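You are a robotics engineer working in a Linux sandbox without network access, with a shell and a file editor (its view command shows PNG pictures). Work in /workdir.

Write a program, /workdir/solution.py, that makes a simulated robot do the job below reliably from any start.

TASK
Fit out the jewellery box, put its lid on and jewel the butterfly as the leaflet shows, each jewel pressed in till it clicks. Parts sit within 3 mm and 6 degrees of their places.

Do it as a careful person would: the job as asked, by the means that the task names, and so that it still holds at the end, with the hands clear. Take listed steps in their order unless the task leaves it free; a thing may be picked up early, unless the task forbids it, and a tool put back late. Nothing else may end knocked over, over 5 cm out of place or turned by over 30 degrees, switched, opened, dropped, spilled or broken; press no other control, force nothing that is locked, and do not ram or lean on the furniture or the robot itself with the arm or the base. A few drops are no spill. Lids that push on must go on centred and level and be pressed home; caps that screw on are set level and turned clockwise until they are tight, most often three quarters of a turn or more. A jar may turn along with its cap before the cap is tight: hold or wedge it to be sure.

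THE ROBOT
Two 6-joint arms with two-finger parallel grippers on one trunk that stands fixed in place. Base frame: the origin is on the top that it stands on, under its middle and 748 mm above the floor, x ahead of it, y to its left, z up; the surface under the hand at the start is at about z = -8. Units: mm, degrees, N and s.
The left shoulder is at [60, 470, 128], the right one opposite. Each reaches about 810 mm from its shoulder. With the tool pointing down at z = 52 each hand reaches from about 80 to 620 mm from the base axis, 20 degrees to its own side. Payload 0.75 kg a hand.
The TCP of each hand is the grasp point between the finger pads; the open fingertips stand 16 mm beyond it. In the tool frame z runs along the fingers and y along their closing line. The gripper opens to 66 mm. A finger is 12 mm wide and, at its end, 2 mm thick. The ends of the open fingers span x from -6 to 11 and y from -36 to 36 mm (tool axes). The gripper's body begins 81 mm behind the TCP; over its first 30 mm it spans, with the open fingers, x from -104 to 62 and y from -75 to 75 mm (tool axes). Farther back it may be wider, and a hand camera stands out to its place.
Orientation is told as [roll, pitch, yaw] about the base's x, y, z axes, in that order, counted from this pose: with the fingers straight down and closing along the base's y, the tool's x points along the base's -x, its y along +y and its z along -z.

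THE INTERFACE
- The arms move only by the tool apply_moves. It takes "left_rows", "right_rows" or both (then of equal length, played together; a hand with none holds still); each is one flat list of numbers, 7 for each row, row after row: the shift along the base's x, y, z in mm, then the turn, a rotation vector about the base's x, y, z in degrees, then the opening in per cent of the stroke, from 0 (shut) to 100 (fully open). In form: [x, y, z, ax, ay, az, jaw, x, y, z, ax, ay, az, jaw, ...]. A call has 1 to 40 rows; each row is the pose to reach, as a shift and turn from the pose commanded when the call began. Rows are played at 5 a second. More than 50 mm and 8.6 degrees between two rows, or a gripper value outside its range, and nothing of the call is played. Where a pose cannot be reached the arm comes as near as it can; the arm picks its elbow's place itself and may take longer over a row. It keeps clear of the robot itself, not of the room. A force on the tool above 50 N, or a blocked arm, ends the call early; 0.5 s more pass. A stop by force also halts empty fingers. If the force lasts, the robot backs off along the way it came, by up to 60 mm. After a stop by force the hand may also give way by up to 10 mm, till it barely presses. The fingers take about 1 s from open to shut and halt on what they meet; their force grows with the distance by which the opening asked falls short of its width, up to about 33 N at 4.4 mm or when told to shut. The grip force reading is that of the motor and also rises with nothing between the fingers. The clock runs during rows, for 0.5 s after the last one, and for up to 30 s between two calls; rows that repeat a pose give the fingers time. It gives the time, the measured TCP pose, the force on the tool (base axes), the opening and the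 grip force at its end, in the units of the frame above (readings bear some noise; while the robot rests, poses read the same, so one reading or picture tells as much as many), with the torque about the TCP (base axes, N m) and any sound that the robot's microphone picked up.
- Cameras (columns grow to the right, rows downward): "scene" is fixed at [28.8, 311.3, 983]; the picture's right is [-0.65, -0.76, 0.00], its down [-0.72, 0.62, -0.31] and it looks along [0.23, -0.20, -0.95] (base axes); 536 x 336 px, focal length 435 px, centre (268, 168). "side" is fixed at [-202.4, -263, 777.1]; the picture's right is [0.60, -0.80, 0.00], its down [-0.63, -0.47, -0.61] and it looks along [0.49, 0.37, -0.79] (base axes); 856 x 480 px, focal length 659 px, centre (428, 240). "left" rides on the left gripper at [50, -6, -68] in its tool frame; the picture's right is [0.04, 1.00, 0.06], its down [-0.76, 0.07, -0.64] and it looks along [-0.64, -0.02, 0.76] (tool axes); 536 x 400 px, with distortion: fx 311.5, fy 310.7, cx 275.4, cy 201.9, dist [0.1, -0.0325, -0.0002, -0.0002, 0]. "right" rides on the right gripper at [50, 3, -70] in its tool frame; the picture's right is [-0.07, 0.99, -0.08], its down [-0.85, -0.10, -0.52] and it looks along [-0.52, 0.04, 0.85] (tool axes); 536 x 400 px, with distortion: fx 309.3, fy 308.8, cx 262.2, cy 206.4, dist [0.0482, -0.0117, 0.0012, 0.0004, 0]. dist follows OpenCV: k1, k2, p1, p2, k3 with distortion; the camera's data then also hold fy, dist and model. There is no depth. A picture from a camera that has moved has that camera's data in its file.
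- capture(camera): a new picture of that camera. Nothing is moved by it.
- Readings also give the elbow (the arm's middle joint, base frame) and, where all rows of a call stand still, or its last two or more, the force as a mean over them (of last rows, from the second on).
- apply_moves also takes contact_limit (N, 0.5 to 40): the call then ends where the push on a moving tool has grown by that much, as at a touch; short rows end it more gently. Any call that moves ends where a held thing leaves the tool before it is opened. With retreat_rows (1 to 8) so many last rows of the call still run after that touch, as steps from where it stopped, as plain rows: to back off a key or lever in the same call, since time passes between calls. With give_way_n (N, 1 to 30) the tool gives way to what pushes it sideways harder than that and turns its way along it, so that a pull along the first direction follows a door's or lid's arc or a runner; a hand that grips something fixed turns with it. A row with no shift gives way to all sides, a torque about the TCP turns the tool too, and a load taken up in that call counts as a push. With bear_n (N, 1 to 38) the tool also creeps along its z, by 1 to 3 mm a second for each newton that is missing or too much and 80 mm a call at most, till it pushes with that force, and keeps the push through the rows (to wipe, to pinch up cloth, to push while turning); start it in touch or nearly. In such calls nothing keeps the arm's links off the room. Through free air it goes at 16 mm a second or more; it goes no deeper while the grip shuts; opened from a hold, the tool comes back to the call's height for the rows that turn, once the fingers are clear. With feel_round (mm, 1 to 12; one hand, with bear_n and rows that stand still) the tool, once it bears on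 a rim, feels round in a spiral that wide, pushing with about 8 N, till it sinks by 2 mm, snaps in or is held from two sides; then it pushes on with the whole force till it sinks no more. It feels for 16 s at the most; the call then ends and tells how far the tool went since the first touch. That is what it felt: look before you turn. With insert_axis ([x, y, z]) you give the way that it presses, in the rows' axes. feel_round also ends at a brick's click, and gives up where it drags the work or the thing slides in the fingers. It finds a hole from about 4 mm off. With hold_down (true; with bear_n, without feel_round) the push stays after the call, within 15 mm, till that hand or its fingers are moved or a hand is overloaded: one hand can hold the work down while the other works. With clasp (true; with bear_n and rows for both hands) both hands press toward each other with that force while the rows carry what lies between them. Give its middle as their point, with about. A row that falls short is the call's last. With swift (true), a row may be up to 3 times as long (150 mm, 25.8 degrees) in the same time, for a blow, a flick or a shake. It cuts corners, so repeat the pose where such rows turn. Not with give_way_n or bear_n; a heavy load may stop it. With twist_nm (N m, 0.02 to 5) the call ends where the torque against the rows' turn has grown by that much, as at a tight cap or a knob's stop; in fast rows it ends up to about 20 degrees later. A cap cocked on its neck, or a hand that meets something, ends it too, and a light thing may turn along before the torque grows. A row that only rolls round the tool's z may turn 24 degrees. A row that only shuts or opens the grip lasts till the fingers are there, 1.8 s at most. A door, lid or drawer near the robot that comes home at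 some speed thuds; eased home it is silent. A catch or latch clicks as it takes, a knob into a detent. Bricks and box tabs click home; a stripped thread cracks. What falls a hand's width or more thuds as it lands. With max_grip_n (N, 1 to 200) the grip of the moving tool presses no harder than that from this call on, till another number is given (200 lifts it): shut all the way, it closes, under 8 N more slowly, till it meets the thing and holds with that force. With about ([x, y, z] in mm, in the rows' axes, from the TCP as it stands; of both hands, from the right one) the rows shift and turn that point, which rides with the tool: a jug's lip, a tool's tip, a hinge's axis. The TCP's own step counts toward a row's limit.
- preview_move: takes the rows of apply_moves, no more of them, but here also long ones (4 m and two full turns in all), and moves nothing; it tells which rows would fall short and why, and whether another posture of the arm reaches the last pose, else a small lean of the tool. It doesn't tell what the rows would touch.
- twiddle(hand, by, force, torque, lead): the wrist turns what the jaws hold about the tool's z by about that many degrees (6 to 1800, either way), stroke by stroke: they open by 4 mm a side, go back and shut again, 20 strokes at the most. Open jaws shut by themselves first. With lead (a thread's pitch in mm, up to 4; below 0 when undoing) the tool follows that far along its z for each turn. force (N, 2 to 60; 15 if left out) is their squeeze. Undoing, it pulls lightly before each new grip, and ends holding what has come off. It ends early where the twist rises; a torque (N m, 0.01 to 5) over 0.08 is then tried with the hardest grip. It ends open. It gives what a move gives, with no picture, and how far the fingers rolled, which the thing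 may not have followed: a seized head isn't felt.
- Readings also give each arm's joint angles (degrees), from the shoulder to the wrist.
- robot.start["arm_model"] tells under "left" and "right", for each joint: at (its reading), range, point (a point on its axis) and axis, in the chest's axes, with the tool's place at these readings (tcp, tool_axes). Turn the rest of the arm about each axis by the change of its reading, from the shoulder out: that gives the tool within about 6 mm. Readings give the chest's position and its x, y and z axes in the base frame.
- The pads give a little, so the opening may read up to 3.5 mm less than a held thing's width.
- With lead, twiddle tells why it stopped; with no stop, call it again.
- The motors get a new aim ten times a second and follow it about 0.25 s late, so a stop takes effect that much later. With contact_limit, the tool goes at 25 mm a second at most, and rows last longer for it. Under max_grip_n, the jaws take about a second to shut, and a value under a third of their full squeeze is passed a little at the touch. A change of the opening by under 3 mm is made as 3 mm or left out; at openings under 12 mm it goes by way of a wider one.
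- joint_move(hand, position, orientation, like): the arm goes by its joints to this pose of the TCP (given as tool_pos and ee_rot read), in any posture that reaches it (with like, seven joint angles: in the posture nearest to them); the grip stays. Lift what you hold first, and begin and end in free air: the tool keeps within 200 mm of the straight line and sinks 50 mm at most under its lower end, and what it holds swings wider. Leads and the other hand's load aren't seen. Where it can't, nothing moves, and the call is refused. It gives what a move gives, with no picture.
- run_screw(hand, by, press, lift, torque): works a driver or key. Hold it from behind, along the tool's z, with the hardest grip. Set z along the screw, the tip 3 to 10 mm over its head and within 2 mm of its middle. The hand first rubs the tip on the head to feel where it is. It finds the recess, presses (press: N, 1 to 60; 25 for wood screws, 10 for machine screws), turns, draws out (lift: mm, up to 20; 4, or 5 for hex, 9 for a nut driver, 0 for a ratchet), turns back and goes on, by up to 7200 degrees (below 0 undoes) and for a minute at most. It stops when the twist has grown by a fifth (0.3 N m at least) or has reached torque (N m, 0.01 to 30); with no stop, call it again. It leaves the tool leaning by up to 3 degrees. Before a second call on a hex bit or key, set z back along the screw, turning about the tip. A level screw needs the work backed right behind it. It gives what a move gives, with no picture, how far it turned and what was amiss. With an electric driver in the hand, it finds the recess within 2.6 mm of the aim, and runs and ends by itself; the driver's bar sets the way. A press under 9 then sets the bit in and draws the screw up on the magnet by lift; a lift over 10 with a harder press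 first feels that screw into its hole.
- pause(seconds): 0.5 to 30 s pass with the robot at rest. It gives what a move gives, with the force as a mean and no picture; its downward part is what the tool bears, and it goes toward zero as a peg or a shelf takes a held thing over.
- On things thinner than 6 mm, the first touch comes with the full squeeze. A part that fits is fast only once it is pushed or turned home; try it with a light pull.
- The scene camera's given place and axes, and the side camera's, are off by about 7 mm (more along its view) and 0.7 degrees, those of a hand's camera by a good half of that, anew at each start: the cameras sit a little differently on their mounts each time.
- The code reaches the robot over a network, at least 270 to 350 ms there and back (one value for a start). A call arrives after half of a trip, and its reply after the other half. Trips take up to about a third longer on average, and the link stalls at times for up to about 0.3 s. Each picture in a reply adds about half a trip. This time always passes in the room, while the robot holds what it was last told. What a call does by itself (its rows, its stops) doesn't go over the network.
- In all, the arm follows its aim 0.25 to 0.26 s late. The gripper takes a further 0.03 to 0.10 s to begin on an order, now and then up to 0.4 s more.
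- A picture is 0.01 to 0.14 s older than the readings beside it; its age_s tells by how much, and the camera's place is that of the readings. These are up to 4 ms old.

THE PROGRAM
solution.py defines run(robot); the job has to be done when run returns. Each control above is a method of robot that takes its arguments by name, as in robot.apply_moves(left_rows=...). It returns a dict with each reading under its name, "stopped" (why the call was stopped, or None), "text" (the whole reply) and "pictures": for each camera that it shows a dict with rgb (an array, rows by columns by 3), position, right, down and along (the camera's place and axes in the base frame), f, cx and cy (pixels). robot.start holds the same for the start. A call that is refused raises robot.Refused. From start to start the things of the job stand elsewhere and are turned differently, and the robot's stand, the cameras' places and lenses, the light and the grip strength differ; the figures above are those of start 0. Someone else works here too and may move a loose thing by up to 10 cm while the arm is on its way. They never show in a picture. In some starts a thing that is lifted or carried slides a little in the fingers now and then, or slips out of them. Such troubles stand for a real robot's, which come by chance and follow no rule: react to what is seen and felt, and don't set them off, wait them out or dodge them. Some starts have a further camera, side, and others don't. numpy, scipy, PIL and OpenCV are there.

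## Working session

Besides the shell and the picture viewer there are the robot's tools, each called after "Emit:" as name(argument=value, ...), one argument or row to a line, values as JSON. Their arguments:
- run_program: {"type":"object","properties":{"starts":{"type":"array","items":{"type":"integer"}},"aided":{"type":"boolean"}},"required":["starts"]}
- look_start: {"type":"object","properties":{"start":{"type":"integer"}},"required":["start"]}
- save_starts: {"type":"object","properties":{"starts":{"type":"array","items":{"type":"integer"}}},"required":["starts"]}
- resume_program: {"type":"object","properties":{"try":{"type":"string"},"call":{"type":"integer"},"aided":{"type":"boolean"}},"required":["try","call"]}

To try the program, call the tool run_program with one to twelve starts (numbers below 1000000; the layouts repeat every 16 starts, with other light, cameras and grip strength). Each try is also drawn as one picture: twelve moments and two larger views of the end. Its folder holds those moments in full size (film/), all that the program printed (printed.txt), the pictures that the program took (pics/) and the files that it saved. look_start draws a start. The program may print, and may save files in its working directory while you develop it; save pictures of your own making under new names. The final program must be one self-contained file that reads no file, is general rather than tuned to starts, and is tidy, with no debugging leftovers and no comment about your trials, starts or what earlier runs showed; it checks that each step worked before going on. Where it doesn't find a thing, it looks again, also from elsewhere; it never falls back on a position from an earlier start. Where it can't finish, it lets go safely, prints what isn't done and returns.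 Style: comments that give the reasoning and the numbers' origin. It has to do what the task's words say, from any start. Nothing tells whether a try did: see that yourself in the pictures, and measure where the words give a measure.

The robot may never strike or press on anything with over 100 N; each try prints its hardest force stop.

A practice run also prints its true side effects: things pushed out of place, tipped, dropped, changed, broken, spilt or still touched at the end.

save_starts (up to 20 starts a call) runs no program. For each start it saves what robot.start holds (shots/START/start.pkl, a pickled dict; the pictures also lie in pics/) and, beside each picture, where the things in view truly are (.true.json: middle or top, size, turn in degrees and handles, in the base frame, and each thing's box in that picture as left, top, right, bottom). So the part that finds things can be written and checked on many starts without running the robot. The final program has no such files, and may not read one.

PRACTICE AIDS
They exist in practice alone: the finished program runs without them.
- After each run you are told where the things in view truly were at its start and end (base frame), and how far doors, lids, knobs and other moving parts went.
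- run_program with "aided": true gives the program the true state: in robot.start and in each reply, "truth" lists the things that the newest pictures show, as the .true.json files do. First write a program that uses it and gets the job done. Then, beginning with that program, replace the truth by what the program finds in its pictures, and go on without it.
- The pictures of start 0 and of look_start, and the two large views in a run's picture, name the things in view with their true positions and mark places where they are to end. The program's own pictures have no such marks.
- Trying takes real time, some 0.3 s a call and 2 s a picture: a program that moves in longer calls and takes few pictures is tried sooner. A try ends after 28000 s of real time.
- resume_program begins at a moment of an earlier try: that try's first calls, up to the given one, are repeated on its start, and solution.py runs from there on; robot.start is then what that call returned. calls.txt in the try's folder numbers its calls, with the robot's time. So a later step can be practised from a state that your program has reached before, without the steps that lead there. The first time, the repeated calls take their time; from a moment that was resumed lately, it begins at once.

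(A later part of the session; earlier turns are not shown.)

```bash
cd /workdir && cp -r src src_ctx14 && wc src/* && cat src/80_fit.py
```

```text
   127    480   3596 src/10_geometry.py
   281   2014  16368 src/20_arm.py
   332   2258  17187 src/30_view.py
   147   1183   8527 src/40_shapes.py
   413   3040  21320 src/45_things.py
   251   1676  13580 src/50_bench.py
   205   1471  12054 src/60_stock.py
    87    746   5516 src/70_plan.py
   293   1510  13759 src/80_fit.py
  2136  14378 111907 total

# ---------------------------------------------------------------------------------------------
# The job.
# ---------------------------------------------------------------------------------------------

class Fitter(Planner):
    """Picks the parts up, carries them and seats them."""

    def __init__(self, robot):
        super().__init__(robot)
        # (kind, host, seat) in the leaflet's order. The pad goes in the middle cell on the clasp's side.
        standing = FLOOR + DIVIDER_TOP
        self.steps = [("long divider", self.box, pose(Z * standing)),
                      *[("short divider", self.box, pose((x, 0, standing), rot_z(90))) for x in (SLOT_X, -SLOT_X)],
                      ("ring pad", self.box, pose((0, -(INNER_Y + DIVIDER_HALF) / 2, FLOOR + PAD_HALVES[2]))),
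                      ("lid", self.box, pose(Z * LID_ON_BOX)),
                      *[(kind, self.lid, pose(hole + Z * BEZEL))
                        for kind, pair in zip(JEWELS, LID_HOLES.reshape(-1, 2, 3)) for hole in pair]]

    def open_steps(self):
        return [(kind, host, seat) for kind, host, seat in self.steps
                if not any(part.seat is seat for part in host.guests)]

    def pick(self, arm, part, grasp, opening):
        def goal(back=0.0):
            return shifted(part.pose @ grasp.pose @ pose(Z * min(18 - back, 0)), up * min(back, 18))

        # The hand comes along its fingers, which keeps the part in the picture. The last stretch leads down in their
        # plane, so that neither brushes it.
        across = (part.pose @ grasp.pose)[:3, 1]
        up = unit(Z - across * across[2])
        self.travel(arm, self.lifted(arm, goal(40)))
        arm.jaws(opening)
        for back, doubt in ((40, 3), (22, 1)):
            arm.glide(goal(back), step=20)
            if not part.track([arm.look()], doubt, 0.625 * part.least_share):
                raise Trouble(f"the {part.name} is no longer where it was")
        arm.settle(goal(18), 1.0)
        self.failures.append(goal())                 # until it has worked
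        arm.glide(goal(), step=4, learn=False)
        arm.lower(goal(), 1.5)
        there = arm.over(goal()) < 2.5
        if there:
            arm.jaws(0, max_grip_n=part.squeeze)
        if not (there and 0.45 * grasp.width < arm.gap < grasp.width + 2):
            arm.jaws(opening)
            arm.glide(goal(18), step=4)
            raise Trouble(f"the fingers {'missed' if there else 'met something on their way to'} the {part.name}")
        self.failures.pop()
        # The jaws centre and align the part; along their faces it stays as it is.
        off = pose_twist(inverse(arm.tool()) @ goal()) * (1, 0, 1, 0, 1, 0)
        arm.load, arm.grasp, arm.hold = part, grasp, twist_pose(off) @ inverse(grasp.pose)
        part.pushes, part.pressed, part.missed, arm.hold_seen = 0, False, False, False
        self.check_hold(arm, arm.look())
        arm.glide(shifted(arm.tool(), Z * 35), step=6)

    def check_hold(self, arm, view):
        """See how the load sits in the fingers; it may have slid. False if that cannot be made out."""
        part, grip = arm.load, inverse(arm.hold) @ pose(TIP - 4 * Z)
        if arm.gap < 0.3 * arm.grasp.width:
            raise Trouble(f"the {part.name} has slipped out")
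        fit = best_fit([part.in_hand(view, grip, not arm.hold_seen)], 0.85 * part.least_share)
        if fit:
            part.pose, arm.hold, arm.hold_seen = fit.pose, inverse(arm.tool()) @ fit.pose, True
        return bool(fit)

    def let_go(self, arm, opening):
        arm.load.pose = arm.tool() @ arm.hold
        arm.load = None
        arm.jaws(opening)
        arm.glide(self.lifted(arm, arm.tool()))

    def set_down(self, arm):
        part = arm.load
        station = self.at_table(arm, part, arm.grasp, self.free_spot(arm, part))
        if station.pose is None:
            raise Trouble(f"there is no room to set the {part.name} down")
        self.travel(arm, shifted(station.pose @ inverse(arm.hold), Z * 25))
        self.check_hold(arm, arm.look())
        T = station.pose @ inverse(arm.hold)
        arm.glide(shifted(T, Z * 6), step=6)
        arm.lower(T, min(self.table + 2 - apply(T, TIP)[2], -4))
        if part in self.dividers:
            arm.bear(10)             # in case it has swivelled in the fingers, this stands it on its whole edge
        arm.bear(0)
        self.let_go(arm, station.opening)
        part.rests += 1
        self.failures += [T] * (part.rests > 3)      # three rests are enough to turn a jewel over

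    def press(self, arm, part):
        """Push harder step by step, up to the part's force or a step beyond its click."""
        try:
            for force in np.arange(8, part.press + 1, 4):
                clicked = arm.clicked
                arm.bear(force)
                # At a reading of 50 N the robot stops and backs off, which would pull at a part that it holds.
                if clicked or (arm.load and arm.push > 38):
                    break
            arm.bear(4)          # with no push left at all, the arm might pull
        except Trouble as trouble:
            print(trouble)

    def gone_in(self, arm, end, tries):
        """Whether the load, lowered toward this pose of the hand, has found its seat. If it seems so, it is pressed."""
        part, height = arm.load, arm.over(end)
        if part.guided[0] < height < part.guided[1] or arm.clicked:
            if not part.drop:
                self.press(arm, part)
            if arm.clicked or part not in self.jewels:
                return True
            # A jewel that has not clicked is either a tight fit, or its peg stands beside the hole.
            if arm.over(end) < height - 2.5:
                raise Trouble("the jewel has given way in the fingers")
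            if height < 2 or tries:
                return True
        # A peg on the edge of its hole may still snap in as the push eases. Going on up would then lift the lid.
        arm.glide(shifted(arm.tool(), Z * 2), learn=False)
        return arm.clicked

    def seat(self, arm):
        def goal(stage, nudge=(0, 0, 0)):
            return host.pose @ seat @ shifted(stage, nudge) @ inverse(arm.hold)

        def aim(height, doubt):
            if norm(pose_twist(arm.hold @ arm.grasp.pose)[3:]) > 15 or not arm.reaches(goal(stages[0][0])):
                raise Trouble(f"the {part.name} has swivelled in the fingers")
            self.travel(arm, goal(stages[0][0], Z * height))
            view = arm.look()
            known = self.check_hold(arm, view)
            # The lid fills the picture, so it goes by the last sight of the box and by touch.
            if part is not self.lid and not host.track([view.without([part])], doubt) and doubt > 1:
                host.lost = True
                raise Trouble(f"the {host.name} is no longer where it was")
            return known

        part, host = arm.load, arm.load.host
        station = self.at_seat(arm, part, arm.grasp, part.symmetry)
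        if station.pose is None:
            raise Trouble(f"the seat of the {part.name} is out of reach")
        seat = inverse(host.pose) @ shifted(station.pose, -Z * part.drop)
        stages = part.way_in(seat)
        for tries, nudge in enumerate(part.nudges):
            if not any([aim(45, 3), aim(6, 1)]) and tries:
                raise Trouble(f"the {part.name} has shifted in the fingers")
            way = [[goal(stage, nudge) for stage in stretch] for stretch in stages]
            end = shifted(way[-1][-1], Z * (part.drop - stages[-1][-1][2, 3]))
            if part.drop:
                end[2, 3] = (station.pose @ arm.grasp.pose)[2, 3]
            arm.glide(way[0][0], step=3)
            arm.settle(way[0][0])
            arm.clicked = False
            for stretch in (way[0][1:], *way[1:]):
                arm.glide(*stretch, step=1.7, learn=False)
                if arm.over(stretch[-1]) > 6:
                    break
            else:
                arm.lower(end, 1 if part.drop else part.guided[0] - 0.5)
            if self.gone_in(arm, end, tries):
                self.let_go(arm, station.opening)
                part.pressed = arm.clicked or part not in self.jewels
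                return
            self.failures += [end] * (tries == 0)
            part.missed = True
            arm.glide(shifted(arm.tool(), Z * (8 - arm.over(way[0][0]))), step=4)
        raise Trouble(f"the {part.name} does not go in")

    def push_home(self, part):
        """Press on top of a part in its seat with the tips of the shut fingers, and feel whether it is down."""
        def goal(height=0.0, side=1):
            return shifted(host.pose @ place, Z * (height - part.drop) + side * astray)

        host, arm, top = part.host, self.nearer_arm(part.pose[:3, 3]), Grasp(Z * part.hull[:, 2].max(), 90, 0, -5)
        astray = (part.pose - host.pose @ part.seat)[:3, 3] * (X + Y) * (part is self.pad)
        station = self.at_seat(arm, part, top, range(0, 360, 30))
        if station.pose is None:
            raise Trouble(f"the {part.name} is out of reach")
        place = inverse(host.pose) @ station.pose @ top.pose
        self.travel(arm, self.lifted(arm, goal()))
        arm.jaws(0)
        arm.glide(goal(45), step=20)
        if not host.track([arm.look().without([part])], 3):
            raise Trouble(f"the {host.name} is no longer where it was")
        arm.glide(goal(9), step=8)
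        arm.settle(goal(9), 1.0)
        arm.clicked = False
        arm.lower(goal())
        self.press(arm, part)
        part.pressed = arm.clicked if part in self.jewels else arm.over(goal()) < 4
        part.pushes += 1
        if astray.any():
            arm.glide(goal(arm.over(goal()) - 3, side=-1), step=1, learn=False)       # drags it to its middle
        arm.glide(self.lifted(arm, arm.tool()))

    def carry(self, part):
        """Take a part to its seat, or else to a place on the table from which that can be done."""
        arm, grasp, start, direct = self.plan(part)
        part.pose = start.pose
        self.pick(arm, part, grasp, start.opening)
        if not direct:
            return self.set_down(arm)
        try:
            self.seat(arm)
        except Trouble as trouble:
            if part is self.lid or not part.host.lost:
                raise
            print(f"{trouble}; looking again")
            self.locate(part.host, arm)
            self.seat(arm)

    def recover(self):
        """After a mishap: get the hand empty and clear."""
        arm = self.working
        if not arm:
            return
        if arm.load and arm.gap < 0.3 * arm.grasp.width:
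            arm.load.pose = arm.tool() @ arm.hold
            arm.load.lost, arm.load = True, None
        self.rise(arm)
        if arm.load:
            self.set_down(arm)

    def review(self):
        """Fitting one part may have disturbed another. Such a divider counts as loose again."""
        views = self.locate(self.box)
        for divider in self.dividers:
            self.box.guests.remove(divider)
            fit = divider.in_host(views)
            divider.pose = fit.pose if fit else self.box.pose @ divider.seat
            if fit and divider.within(divider.leeway):
                self.box.guests.append(divider)

    def accept(self, part):
        """Count a part as done, and see to what follows from that."""
        part.host.guests.append(part)
        if part is self.pad:
            self.review()
        elif part is self.lid:
            part.pose = level(part.loose_pose)       # the box may have been moved with it
            if not part.guests:
                self.take_stock()
        elif not self.open_steps():
            self.doubt_lid()

    def advance(self, kind, host, seat):
        """Look at the part for this step and do what it needs next. The step is done once it is seen in its seat."""
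        part = self.fetch(kind, host, seat)
        if part.pressed and part.within(part.leeway):
            self.accept(part)
        elif part.pushes < 2 and (part.within(part.leeway) or part.within(part.in_seat)):
            self.push_home(part)
        else:
            self.carry(part)

    def work(self):
        """Go through the steps in their order. Each gets twenty rounds, and a round with a mishap counts twice."""
        rounds, mishap = Counter(), False
        while self.open_steps():
            _, host, seat = self.open_steps()[0]
            rounds[id(seat)] += 1 + mishap
            if rounds[id(seat)] > 20:
                return
            try:
                if mishap:
                    self.recover()
                if not self.clasp_found:
                    self.calibrate()
                    self.find_clasp()
                elif mishap and not (host is self.box and norm((self.lid.pose - host.pose)[:2, 3]) < 120):
                    self.locate(host)        # it may have been pushed; but a box under its lid cannot be measured
                if not self.jewels:
                    self.take_stock()
                self.advance(*self.open_steps()[0])
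                mishap = False
            except (Trouble, self.robot.Refused) as trouble:
                print(f"{trouble}; looking again")
                mishap = True

    def withdraw(self):
        """Get the hands empty and out of the way."""
        for _ in range(3):
            try:
                self.recover()
                return self.park()
            except (Trouble, self.robot.Refused) as trouble:
                print(trouble)


def run(robot):
    fitter = Fitter(robot)
    fitter.work()
    fitter.withdraw()
    missing = [kind for kind, _, _ in fitter.open_steps()]
    print("Not fitted: " + ", ".join(missing) if missing else "All parts are fitted.")
```

```bash
cd /workdir && cat src/45_things.py
```

```text
# ---------------------------------------------------------------------------------------------
# The things on the bench: how each is recognised, gripped and seated.
# ---------------------------------------------------------------------------------------------

COARSE, FINE = (16, 10, 6, 3, 2, 2), (8, 5, 3, 2, 2)       # reaches of a fit, in pixels
JEWELS = {"small pink jewel": (SMALL, PINK), "small teal jewel": (SMALL, TEAL), "small blue jewel": (SMALL, BLUE),
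          "large teal jewel": (LARGE, TEAL), "large purple jewel": (LARGE, PURPLE)}


def best_fit(fits, least_share):
    """The fit that explains the most edges, with a fine for those that it misses; None if all are poor."""
    return max((fit for fit in fits if fit.share > least_share and fit.found > 10),
               key=lambda fit: fit.found * (1 - 0.4 / fit.share), default=None)


class Thing:
    """A thing with edges for the camera, and blocks (lowest corner, highest corner) to keep clear of."""

    rounding = 0.0
    height_doubt = 0.3           # against that of its place

    def __init__(self, name, blocks):
        self.name, self.blocks = name, np.array(blocks, float)
        self.hull = np.vstack([grid(*block.T) for block in self.blocks])
        self.pose, self.lost = None, True
        self.guests = []         # the parts that are seated in it

    def bare(self, edges, eye):
        """Those of its edges that its guests do not hide."""
        return unhidden(edges, eye, [bounds(apply(part.seat, part.hull), 1) for part in self.guests])

    def distances(self, points):
        """How far each point is from each block; below zero it is inside."""
        local = apply(inverse(self.pose), points).reshape(-1, 1, 3)
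        out = np.maximum(self.blocks[:, 0] - local, local - self.blocks[:, 1])
        aside = norm(out[..., :2].clip(0)) + out[..., :2].max(2).clip(None, 0) - self.rounding
        out = np.stack([aside, out[..., 2]], -1)
        return norm(out.clip(0)) + out.max(2).clip(None, 0)

    def track(self, views, doubt, least_share=0.6):
        """Correct its place by about so many mm, and its yaw by half as many degrees. False if it is not there."""
        spread = np.array([1, 1, self.height_doubt, 0.01, 0.01, 0.5]) * doubt
        fits = [fit_pose(views, self.edges, self.pose, spread, reaches, axes=pose(R=self.pose[:3, :3].T))
                for reaches in ([COARSE, FINE] if doubt > 2 else [FINE])]
        # Where few edges show, the long reach may catch a wrong one: so a jump has to explain clearly more of them.
        fit = max(fits, key=lambda fit: fit.share - 0.01 * norm(fit.values[:2]))
        if not best_fit([fit], least_share):
            return False
        self.pose = fit.pose
        return True


class Box(Thing):
    def __init__(self):
        super().__init__("box", BOX_BLOCKS)

    def edges(self, eye):
        return self.bare(box_edges(eye), eye)

    def clasp_votes(self, view):
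        """Above zero if the picture shows the bright clasp on the -y wall or bare wood on the other."""
        votes = 0.0
        for side in (1, -1):
            wall = grid((-6, 0, 6, -36, -30, -24, 24, 30, 36), (-side * (BOX_Y + 1),), (31, 35, 39))
            pixels = view.project(apply(self.pose, wall)).reshape(3, -1, 2)
            eye = apply(inverse(self.pose), view.pose[:3, 3]) - wall.mean(0)
            seen = view.shows(pixels).all(1)
            if angle_between(eye, -side * Y) < 75 and seen[0] and seen[1:].any():
                middle, *beside = sample(view.rgb, pixels[seen])[..., 1].mean(1)
                votes += side * np.clip(middle / (np.mean(beside) + 1e-6) - 1.25, -0.2, 0.2)
        return votes


class Board(Thing):
    edges = staticmethod(board_edges)

    def __init__(self):
        super().__init__("board", [((-BOARD_X, -BOARD_Y, 0), (BOARD_X, BOARD_Y, BOARD_TOP))])


class Grasp:
    """The tool's pose in a part's frame: spun about the part's z, rolled, and leant about the closing line."""

    def __init__(self, tip, spin, lean, width, cost=0.0, roll=0.0):
        R = rot_z(spin) @ rot(X * roll) @ rot_y(lean) @ FINGERS_DOWN
        self.pose, self.lean, self.width, self.cost = pose(tip - R @ TIP, R), lean, width, cost


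class Part(Thing):
    """A thing that has to be brought to its seat, a pose in the frame of its host."""

    host = seat = None
    pressed = doubtful = missed = False
    pushes = rests = 0           # how often it has been pushed on in its seat, and set down on the table
    nudges = np.outer((0, 0, 1.5, -1.5), X)  # where it does not go in, it is tried again, then to the sides
    symmetry = (0, 180)          # turns about its z that make no difference
    least_share = 0.8            # of its edges that have to be seen to recognise it
    look_from = 160.0
    sight_lines = (-Z, -Z)       # the ways to look at it, in its own frame
    most_lean = 30               # of the fingers, while they seat it
    drop = 0.0                   # it is let go this far over its seat
    guided = (-4.5, 3.5)         # if it stops between these heights over that, it has found its way in
    squeeze = 200.0              # N to grip it with at most; this much means no limit
    press = 16.0                 # N to push it home with
    leeway = (2.5, 2.5, 2.5, 4, 2, 3)        # how far it may be seen off its seat, along and about its own axes
    in_seat = 0                  # beyond its leeway but within this, it is pushed into place and not taken out

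    def __init__(self, name, blocks):
        super().__init__(name, blocks)
        self.kinds = [name]

    @property
    def done(self):
        return self.host is not None and self in self.host.guests

    @property
    def pose(self):
        """Once it is seated, it and its host move as one."""
        return self.host.pose @ self.seat if self.done else self.loose_pose

    @pose.setter
    def pose(self, T):
        if self.done:
            self.host.pose = T @ inverse(self.seat)
        self.loose_pose = T

    def alike(self, T):
        return [T @ pose(R=rot_z(yaw)) for yaw in self.symmetry]

    def off_seat(self):
        """Shift and turn from its seat."""
        return min((pose_twist(inverse(T) @ self.pose) for T in self.alike(self.host.pose @ self.seat)),
                   key=lambda off: norm(off[3:]))

    def within(self, limits):
        return (np.abs(self.off_seat()) < limits).all()

    def way_in(self, seat):
        """Stretches of poses over its seat, in that frame; after each it is felt whether the part went along."""
        return [[pose(Z * 9.7), pose(Z * 6.7)]]          # a jewel's peg and the lid's lip are 6 mm deep

    def turns_left(self, tilt):
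        """How many more times it has to be turned over if it is let go at this tilt."""
        return 0 if tilt < 1 else np.inf

    def held_edges(self, grip, gap):
        return self.edges

    def in_hand(self, view, grip, fresh):
        """A fit of how it sits in the fingers. The grip has the tool's axes and lies where the fingers press.

        One picture can hardly tell a shift across the fingers from one along them. A fresh grip errs across them;
        later on, the part can have slid toward their tips or swivelled.
        """
        spread, shifts = np.array(self.slack, float), (2 * X, -2 * X)
        if not fresh:
            spread[[0, 2]], shifts = (0.25 * spread[0], 3), (4 * Z, -4 * Z)
        starts = [0 * X, *shifts, *np.outer((2.5, -2.5), spread * np.eye(6)[4])]
        fitted = partial(fit_pose, [view], self.held_edges(grip, view.gap), self.pose, spread, axes=grip)
        return max(fitted(FINE), fitted(COARSE, starts), key=lambda fit: fit.score)

    def in_host(self, views):
        """A fit of it in its seat or lodged over that, where the box and the other parts hide much of it; or None."""
        def fitted(edges, place, spread, reaches):
            def showing(eye):
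                own = edges(eye)
                return unhidden((apply(place, own[0]), *own), apply(place, eye), blocks)[1:]

            return fit_pose(views, showing, self.host.pose @ place, spread, reaches)

        blocks = [*self.host.blocks] + [bounds(apply(part.seat, part.hull)) for part in self.host.guests]
        return (best_fit([fitted(self.seated_edges, self.seat, (2, 2, 1, 0.5, 0.3, 2), FINE)], 0.9 * self.least_share)
                or best_fit([fitted(self.edges, self.seat @ T, (3, 2, 4, 4, 4, 2), COARSE) for T in self.lodgings()],
                            self.least_share))


class Divider(Part):
    look_from = 200.0
    sight_lines = ((0, 0.45, -1), (0, -0.45, -1))
    nudges = np.outer((0, 0, 2, -2), Y)
    guided = (-4.5, 6)
    press = 12.0
    leeway, in_seat = (3, 2.5, 3, 4, 2, 3), (4, 3, 10, 6, 6, 3)

    def __init__(self, name, half):
        super().__init__(name, [np.outer((-1, 1), (half, DIVIDER_HALF, DIVIDER_TOP))])
        self.half = half

    def way_in(self, seat):
        # It has only a millimetre of play, so it goes in aslant, well clear of the wall at its lower end. That end
        # then leans on the wall, under the rim (40), while the other comes down, which therefore cannot miss.
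        # Circling and twisting, the ends find their slots (28) one after the other. Then it is level, or it would wedge.
        entry = [(5, 0, 58), (4.5, 0, 50), (-3, 0, 44), (-3, 0, 37)]
        way = [shifted(self.slanted(np.interp(z, (18, 22, 31, 37, 44), (0, 1, -7, -5, -11)), 0), (x, y, z))
               @ pose(R=rot_z(0.8 * x * (20 < z < 37))) for x, y, z in (*entry, *helix(36.6, 13, 2, 3) * MIRROR_X)]
        return [way[:28], way[28:48], way[48:]]

    def slanted(self, first, second):
        """Its pose over the seat when its two ends are so high."""
        return pose(Z * ((first + second) / 2 - DIVIDER_TOP),
                    rot_y(np.degrees(np.arcsin((first - second) / 2 / self.half)))) @ pose(Z * DIVIDER_TOP)

    def edges(self, eye):
        return divider_edges(self.half, eye)

    seated_edges = edges

    def in_hand(self, view, grip, fresh):
        """It may swivel far when it misses its slots. Its ends are easily mistaken for other edges, so many starts."""
        across, along, swivel = (2, 1, 1.5) if fresh else (1.5, 3, 8) if self.missed else (0.6, 2, 2)
        edges, spread = partial(held_divider_edges, self.half), (across, 0.3, along, 0.5, swivel, 1)
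        fits = [fit_pose([view], edges, self.pose, spread, FINE, [(x, 0, z, 0, pitch)], grip)
                for x, z in ((0, 0), (across, 0), (-across, 0), (0, 1.5 * along), (0, -1.5 * along))
                for pitch in np.arange(-2.5 * swivel, 2.6 * swivel, 2.5)]
        return max(fits, key=lambda fit: fit.score - 0.7 * fit.sought)       # or else one that the fingers hide less wins

    def grasps(self):
        # An end or a notch close to the camera shows how it sits in the fingers. 10 mm deep leaves the
        # fingertips above the clips and the jewels.
        places = (0, -14, 46, -46) if self.half > 70 else (-16, -22, -30, 16, 28)
        return [Grasp((x, 0, DIVIDER_TOP - 10), 0, lean, 2 * DIVIDER_HALF, 0.25 * abs(x - places[self.half < 70]))
                for x in places for lean in range(-30, 31, 10)]

    def lodgings(self):
        """Each end may be down, on its ribs or on the rim."""
        return [self.slanted(*ends) for ends in itertools.product((0, 14, 28, 40), repeat=2)]

    def recognise(self, views):
        starts = [(x, y, 0, 0, pitch) for x, y, pitch in np.vstack([(0, 0, 0), 7 * np.eye(3), -7 * np.eye(3)])]
        fit = fit_pose(views, self.edges, self.pose, (6, 6, 3, 0.1, 6, 4), COARSE, starts)
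        return best_fit([fit], 0.85 * self.least_share)


class Pad(Part):
    edges, seated_edges = staticmethod(pad_edges), staticmethod(partial(pad_edges, in_cell=True))
    least_share = 0.55
    most_lean = 20
    drop = 14.0                  # any lower, the opening fingers would take hold of the dividers beside it
    squeeze = 8.0                # the full grip sinks the thin fingertips so deep that they can get caught in it
    press = 8.0
    slack = (1.5, 0.2, 1, 0.5, 4, 0.5)
    leeway, in_seat = (1.7, 2.4, 3.5, 5, 5, 5.6), (6, 5, 9, 12, 12, 10)

    def __init__(self):
        super().__init__("ring pad", [(-PAD_HALVES, PAD_HALVES)])

    def way_in(self, seat):
        # It passes the rim (40) well clear of it, then moves over its cell above the dividers (28). The ribs leave it
        # less than a millimetre to either side, so it circles as it comes down between them.
        y = 5 * seat[1, 1]
        return [[pose(point) for point in ((0, y, 47), (0, y, 37), Z * 34, *helix(30, 18, 1.6, 4), Z * 17)]]

    def grasps(self):
        found = []
        for spin, lean in itertools.product((0, 90), range(-180, 180, 10)):
            up = (rot_z(spin) @ rot_y(lean))[:, 2]
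            surface = 1 / np.abs(up / PAD_HALVES).max()
            found.append(Grasp(up * (surface - 13), spin, lean, 2 * PAD_HALVES[0 if spin else 1]))
        return found

    def held_edges(self, grip, gap):
        def squashed(eye):
            points, directions, signs = pad_edges(eye / scale)
            return points * scale, unit(directions * scale), signs

        # The jaws read about a millimetre less than its width, and it bulges a little.
        scale = np.where(np.abs(grip[:3, 1]) > 0.7, (gap + 1) / 2 / PAD_HALVES, 1.02)
        return squashed

    def lodgings(self):
        """It may stick on its way down, or be tipped toward or onto any side."""
        tips = np.vstack([(0, 0, 0), ring(22, 4), ring(44, 4), ring(90, 4)])
        return [pose(Z * z, rot(tip)) for tip in tips for z in (8, 16, 24)]

    def turns_left(self, tilt):
        return tilt / 40 if tilt < 30 else 1 + abs(tilt - 90) / 40 if tilt < 115 else np.inf

    def recognise(self, views):
        places = grid(*[np.arange(-12.5, 13, 2.5)] * 2, (-11, -5, 0, 5, 11)) + self.pose[:3, 3]
        guesses = []
        for face, count in ((np.eye(3), 4), (rot_y(90), 3), (rot(X * 90), 3), (rot_y(180), 2)):
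            guesses += match(views, pad_edges, [rot_z(yaw) @ face for yaw in range(0, 360, 11)], places, 1.5)[:count]
        fits = [fit_pose(views, pad_edges, T, (4, 4, 4, 10, 10, 10), COARSE) for T in guesses]
        return best_fit(fits, self.least_share)


class Lid(Part):
    symmetry = (0,)
    look_from = 220.0
    most_lean = 20
    nudges = np.vstack([(0, 0, 0), ring(1.4, 4), ring(2.6, 6)])
    press = 24.0
    slack = (2, 1, 2, 2, 3, 2)               # how far it may be off in the fingers, along and about the tool's axes
    leeway = (150, 150, 2.5, 1.5, 1.2, 60)   # level and at this height, its lip can only be inside the box

    def __init__(self):
        super().__init__("lid", [((-BOX_X, -BOX_Y, -LID_FACE), (BOX_X, BOX_Y, 0)), HANDLE_BLOCK])

    def edges(self, eye):
        return self.bare(lid_edges(eye), eye)

    def grasps(self):
        return [Grasp(Z * (4 + abs(lean) / 12), spin, lean, 15) for spin in (90, 270) for lean in range(-20, 21, 10)]

    def recognise(self, views):
        return best_fit([fit_pose(views, self.edges, self.pose, (8, 8, 5, 4, 4, 4), (24,) + COARSE)], 0.75)


class Jewel(Part):
    """A jewel, or a spot that may be one. Its kinds are those that it could still turn out to be."""

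    symmetry = range(0, 360, 15)
    height_doubt = 0.05          # a quarter of a pixel in its size would already be a millimetre
    look_from = 140.0
    most_lean = 10
    guided = (-8, 3.5)
    press = 44.0
    slack = (1.2, 0.3, 0.3, 0.3, 0.5, 0.1)
    leeway = (4, 4, 5, 8, 8, 180)            # its click tells the rest

    def __init__(self, kinds, T):
        super().__init__("jewel", [((0, 0, -BEZEL), (0, 0, 2 * BEZEL))])
        self.pose, self.lost = T, False
        self.narrow_to(kinds)

    def narrow_to(self, kinds):
        self.kinds = kinds
        radii, colours = zip(*[JEWELS[kind] for kind in kinds])
        self.rounding, self.colour = max(radii), colours[0] if len(set(colours)) == 1 else ANY
        self.hull = np.vstack([ring(PEG_RADIUS - 0.5, 16, -PEG_END), ring(0.96 * self.rounding, 24, -BEZEL),
                               ring(self.rounding, 24, BEZEL), ring(self.rounding / 2, 8, BEZEL + self.rounding / 2)])

    def distances(self, points):
        """A grey spot may be no jewel at all, so it is kept clear of but never bars the way."""
        return super().distances(points).clip(1 if len(self.kinds) == len(JEWELS) else -np.inf)

    def near(self, others, distance):
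        return any(norm((self.pose - other.pose)[:3, 3]) < distance for other in others)

    def edges(self, eye):
        """Seen aslant from above, the far facets mirror what is behind them, so their edge is left out."""
        edges = points, _, signs = jewel_edges(self.rounding, self.colour, eye)
        far = (signs != ANY) & (points[:, :2] @ unit(eye[:2]) < -0.3 * self.rounding)
        return select(edges, ~far) if 27 < angle_between(eye, Z) < 50 and tilt(self.pose) < 20 else edges

    def grasps(self):
        # From above the tips stop short of the bezel's foot; from the side they go well past its widest part.
        found = [Grasp(rot_y(lean)[:, 2] * -(1.7 + 2.3 * np.sin(np.radians(lean)) ** 2), 0, lean, 2 * self.rounding)
                 for lean in range(-180, 180, 5)]
        # If one of its sides is hard against something, it can still be pinched between its peg and its rim or top.
        for roll, lean in itertools.product((45, -45, 90, -90), range(-180, 180, 15)):
            _, across, up = (rot(X * roll) @ rot_y(lean)).T
            low, high = np.sort(self.hull @ across)[[0, -1]]
            found.append(Grasp(across * (low + high) / 2 - 6.5 * up, 0, lean, high - low, 40, roll))
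        return found

    def turns_left(self, tilt):
        # Up to 55 degrees it falls onto peg and rim, up to 105 onto its side, and beyond that back onto its crown.
        return 0 if tilt < 1 else 1 + abs(tilt - 35) / 200 if tilt < 52 else 2 + (max(tilt - 95, 0) / 10) ** 2

    def in_host(self, views):
        """Once it has clicked, it need only be seen standing there."""
        fit = fit_pose(views, self.edges, self.host.pose @ self.seat, (1.5, 1.5, 1, 0.01, 0.01, 0.01), FINE)
        return best_fit([fit], 0.6) if self.pressed else None

    def recognise(self, views):
        places = grid(*[np.arange(-15, 16, 1.5)] * 2, (-6, -3, 0, 3))
        places = places[norm(places[:, :2]) < 16] + self.pose[:3, 3]
        fits = {kind: max(jewel_fits(views, places, *JEWELS[kind]), key=lambda fit: fit.worth) for kind in self.kinds}
        best = max(fits, key=lambda kind: fits[kind].worth)
        fit = fits[best]
        # Wood and cloth fit up to 0.68 of the edges. Metal that mirrors the ground may do no better, so at a second
        # look the stone's colour decides. On a facet it shows only a sliver of that.
        enough, self.doubtful = 0.6 if self.doubtful and fit.stone > 12 else 0.68, False
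        if fit.share < enough or fit.colours < (0.5 if 100 < tilt(fit.pose) < 150 else 0.65):
            self.doubtful = fit.share > 0.6
            return None
        # The farther it is turned over, the less its stone shows; face down it shows only its size.
        least = fit.worth - np.interp(tilt(fit.pose), (50, 100, 120), (0, 0.06, 1))
        self.narrow_to([kind for kind in fits if JEWELS[kind][0] == JEWELS[best][0] and fits[kind].worth >= least])
        return fit


def jewel_fits(views, places, radius, colour):
    """Fits of a jewel that stands, lies on peg and rim, leans on something, or lies on its side, a facet or its top."""
    edges = partial(jewel_edges, radius, colour)
    for slant, loose in ((0, 0), (74 - 3.3 * radius, 3), (68, 5), (93, 2), (132, 6), (180, 0)):
        turns = [rot_z(yaw) @ rot_y(slant) for yaw in range(0, 360, 20 if loose else 360)]
        for T in match(views, edges, turns, places, 0.8)[:2]:
            fit = fit_pose(views, edges, T, (3, 3, 2, 3 * loose + 0.01, loose + 0.01, 0.01), FINE)
            fit.colours, fit.stone = true_colours(views, edges, fit.pose, colour)
            # The metal mirrors its surroundings. So colours count for less than edges, and a standing jewel, whose
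            # bezel hardly shows against the ground, gets a head start.
            fit.worth = fit.share * np.sqrt(fit.colours) * (1 if slant else 1.25)
            yield fit


def true_colours(views, edges, T, colour):
    """For a jewel at this pose: the share of its edges with the right colour inside, and how many show its stone's."""
    right, count = [0.0], 0
    for view in views:
        seen = inverse(view.pose) @ T
        points, directions, signs = edges(inverse(seen)[:3, 3])
        pixels, normals = view.trace(seen, points, directions)
        # Colours bleed across an edge, yet a stone may show as no more than a sliver: so two depths are tried.
        inside = pixels + np.multiply.outer((1.2, 2.6), normals) * view.focal[0] / seen[2, 3]
        tints = {hue: tint(sample(view.rgb, inside), hue) for hue in HUES}
        most = np.max(list(tints.values()), 0)
        stone, seen = ((tints[colour] > 0.22) * tints[colour] / most.clip(0.22)).max(0), view.shows(pixels)
        right += list(np.where(signs == ANY, most[1] < 0.35, stone)[seen])
        count += stone[seen & (signs != ANY)].sum()
    return np.mean(right), count
```

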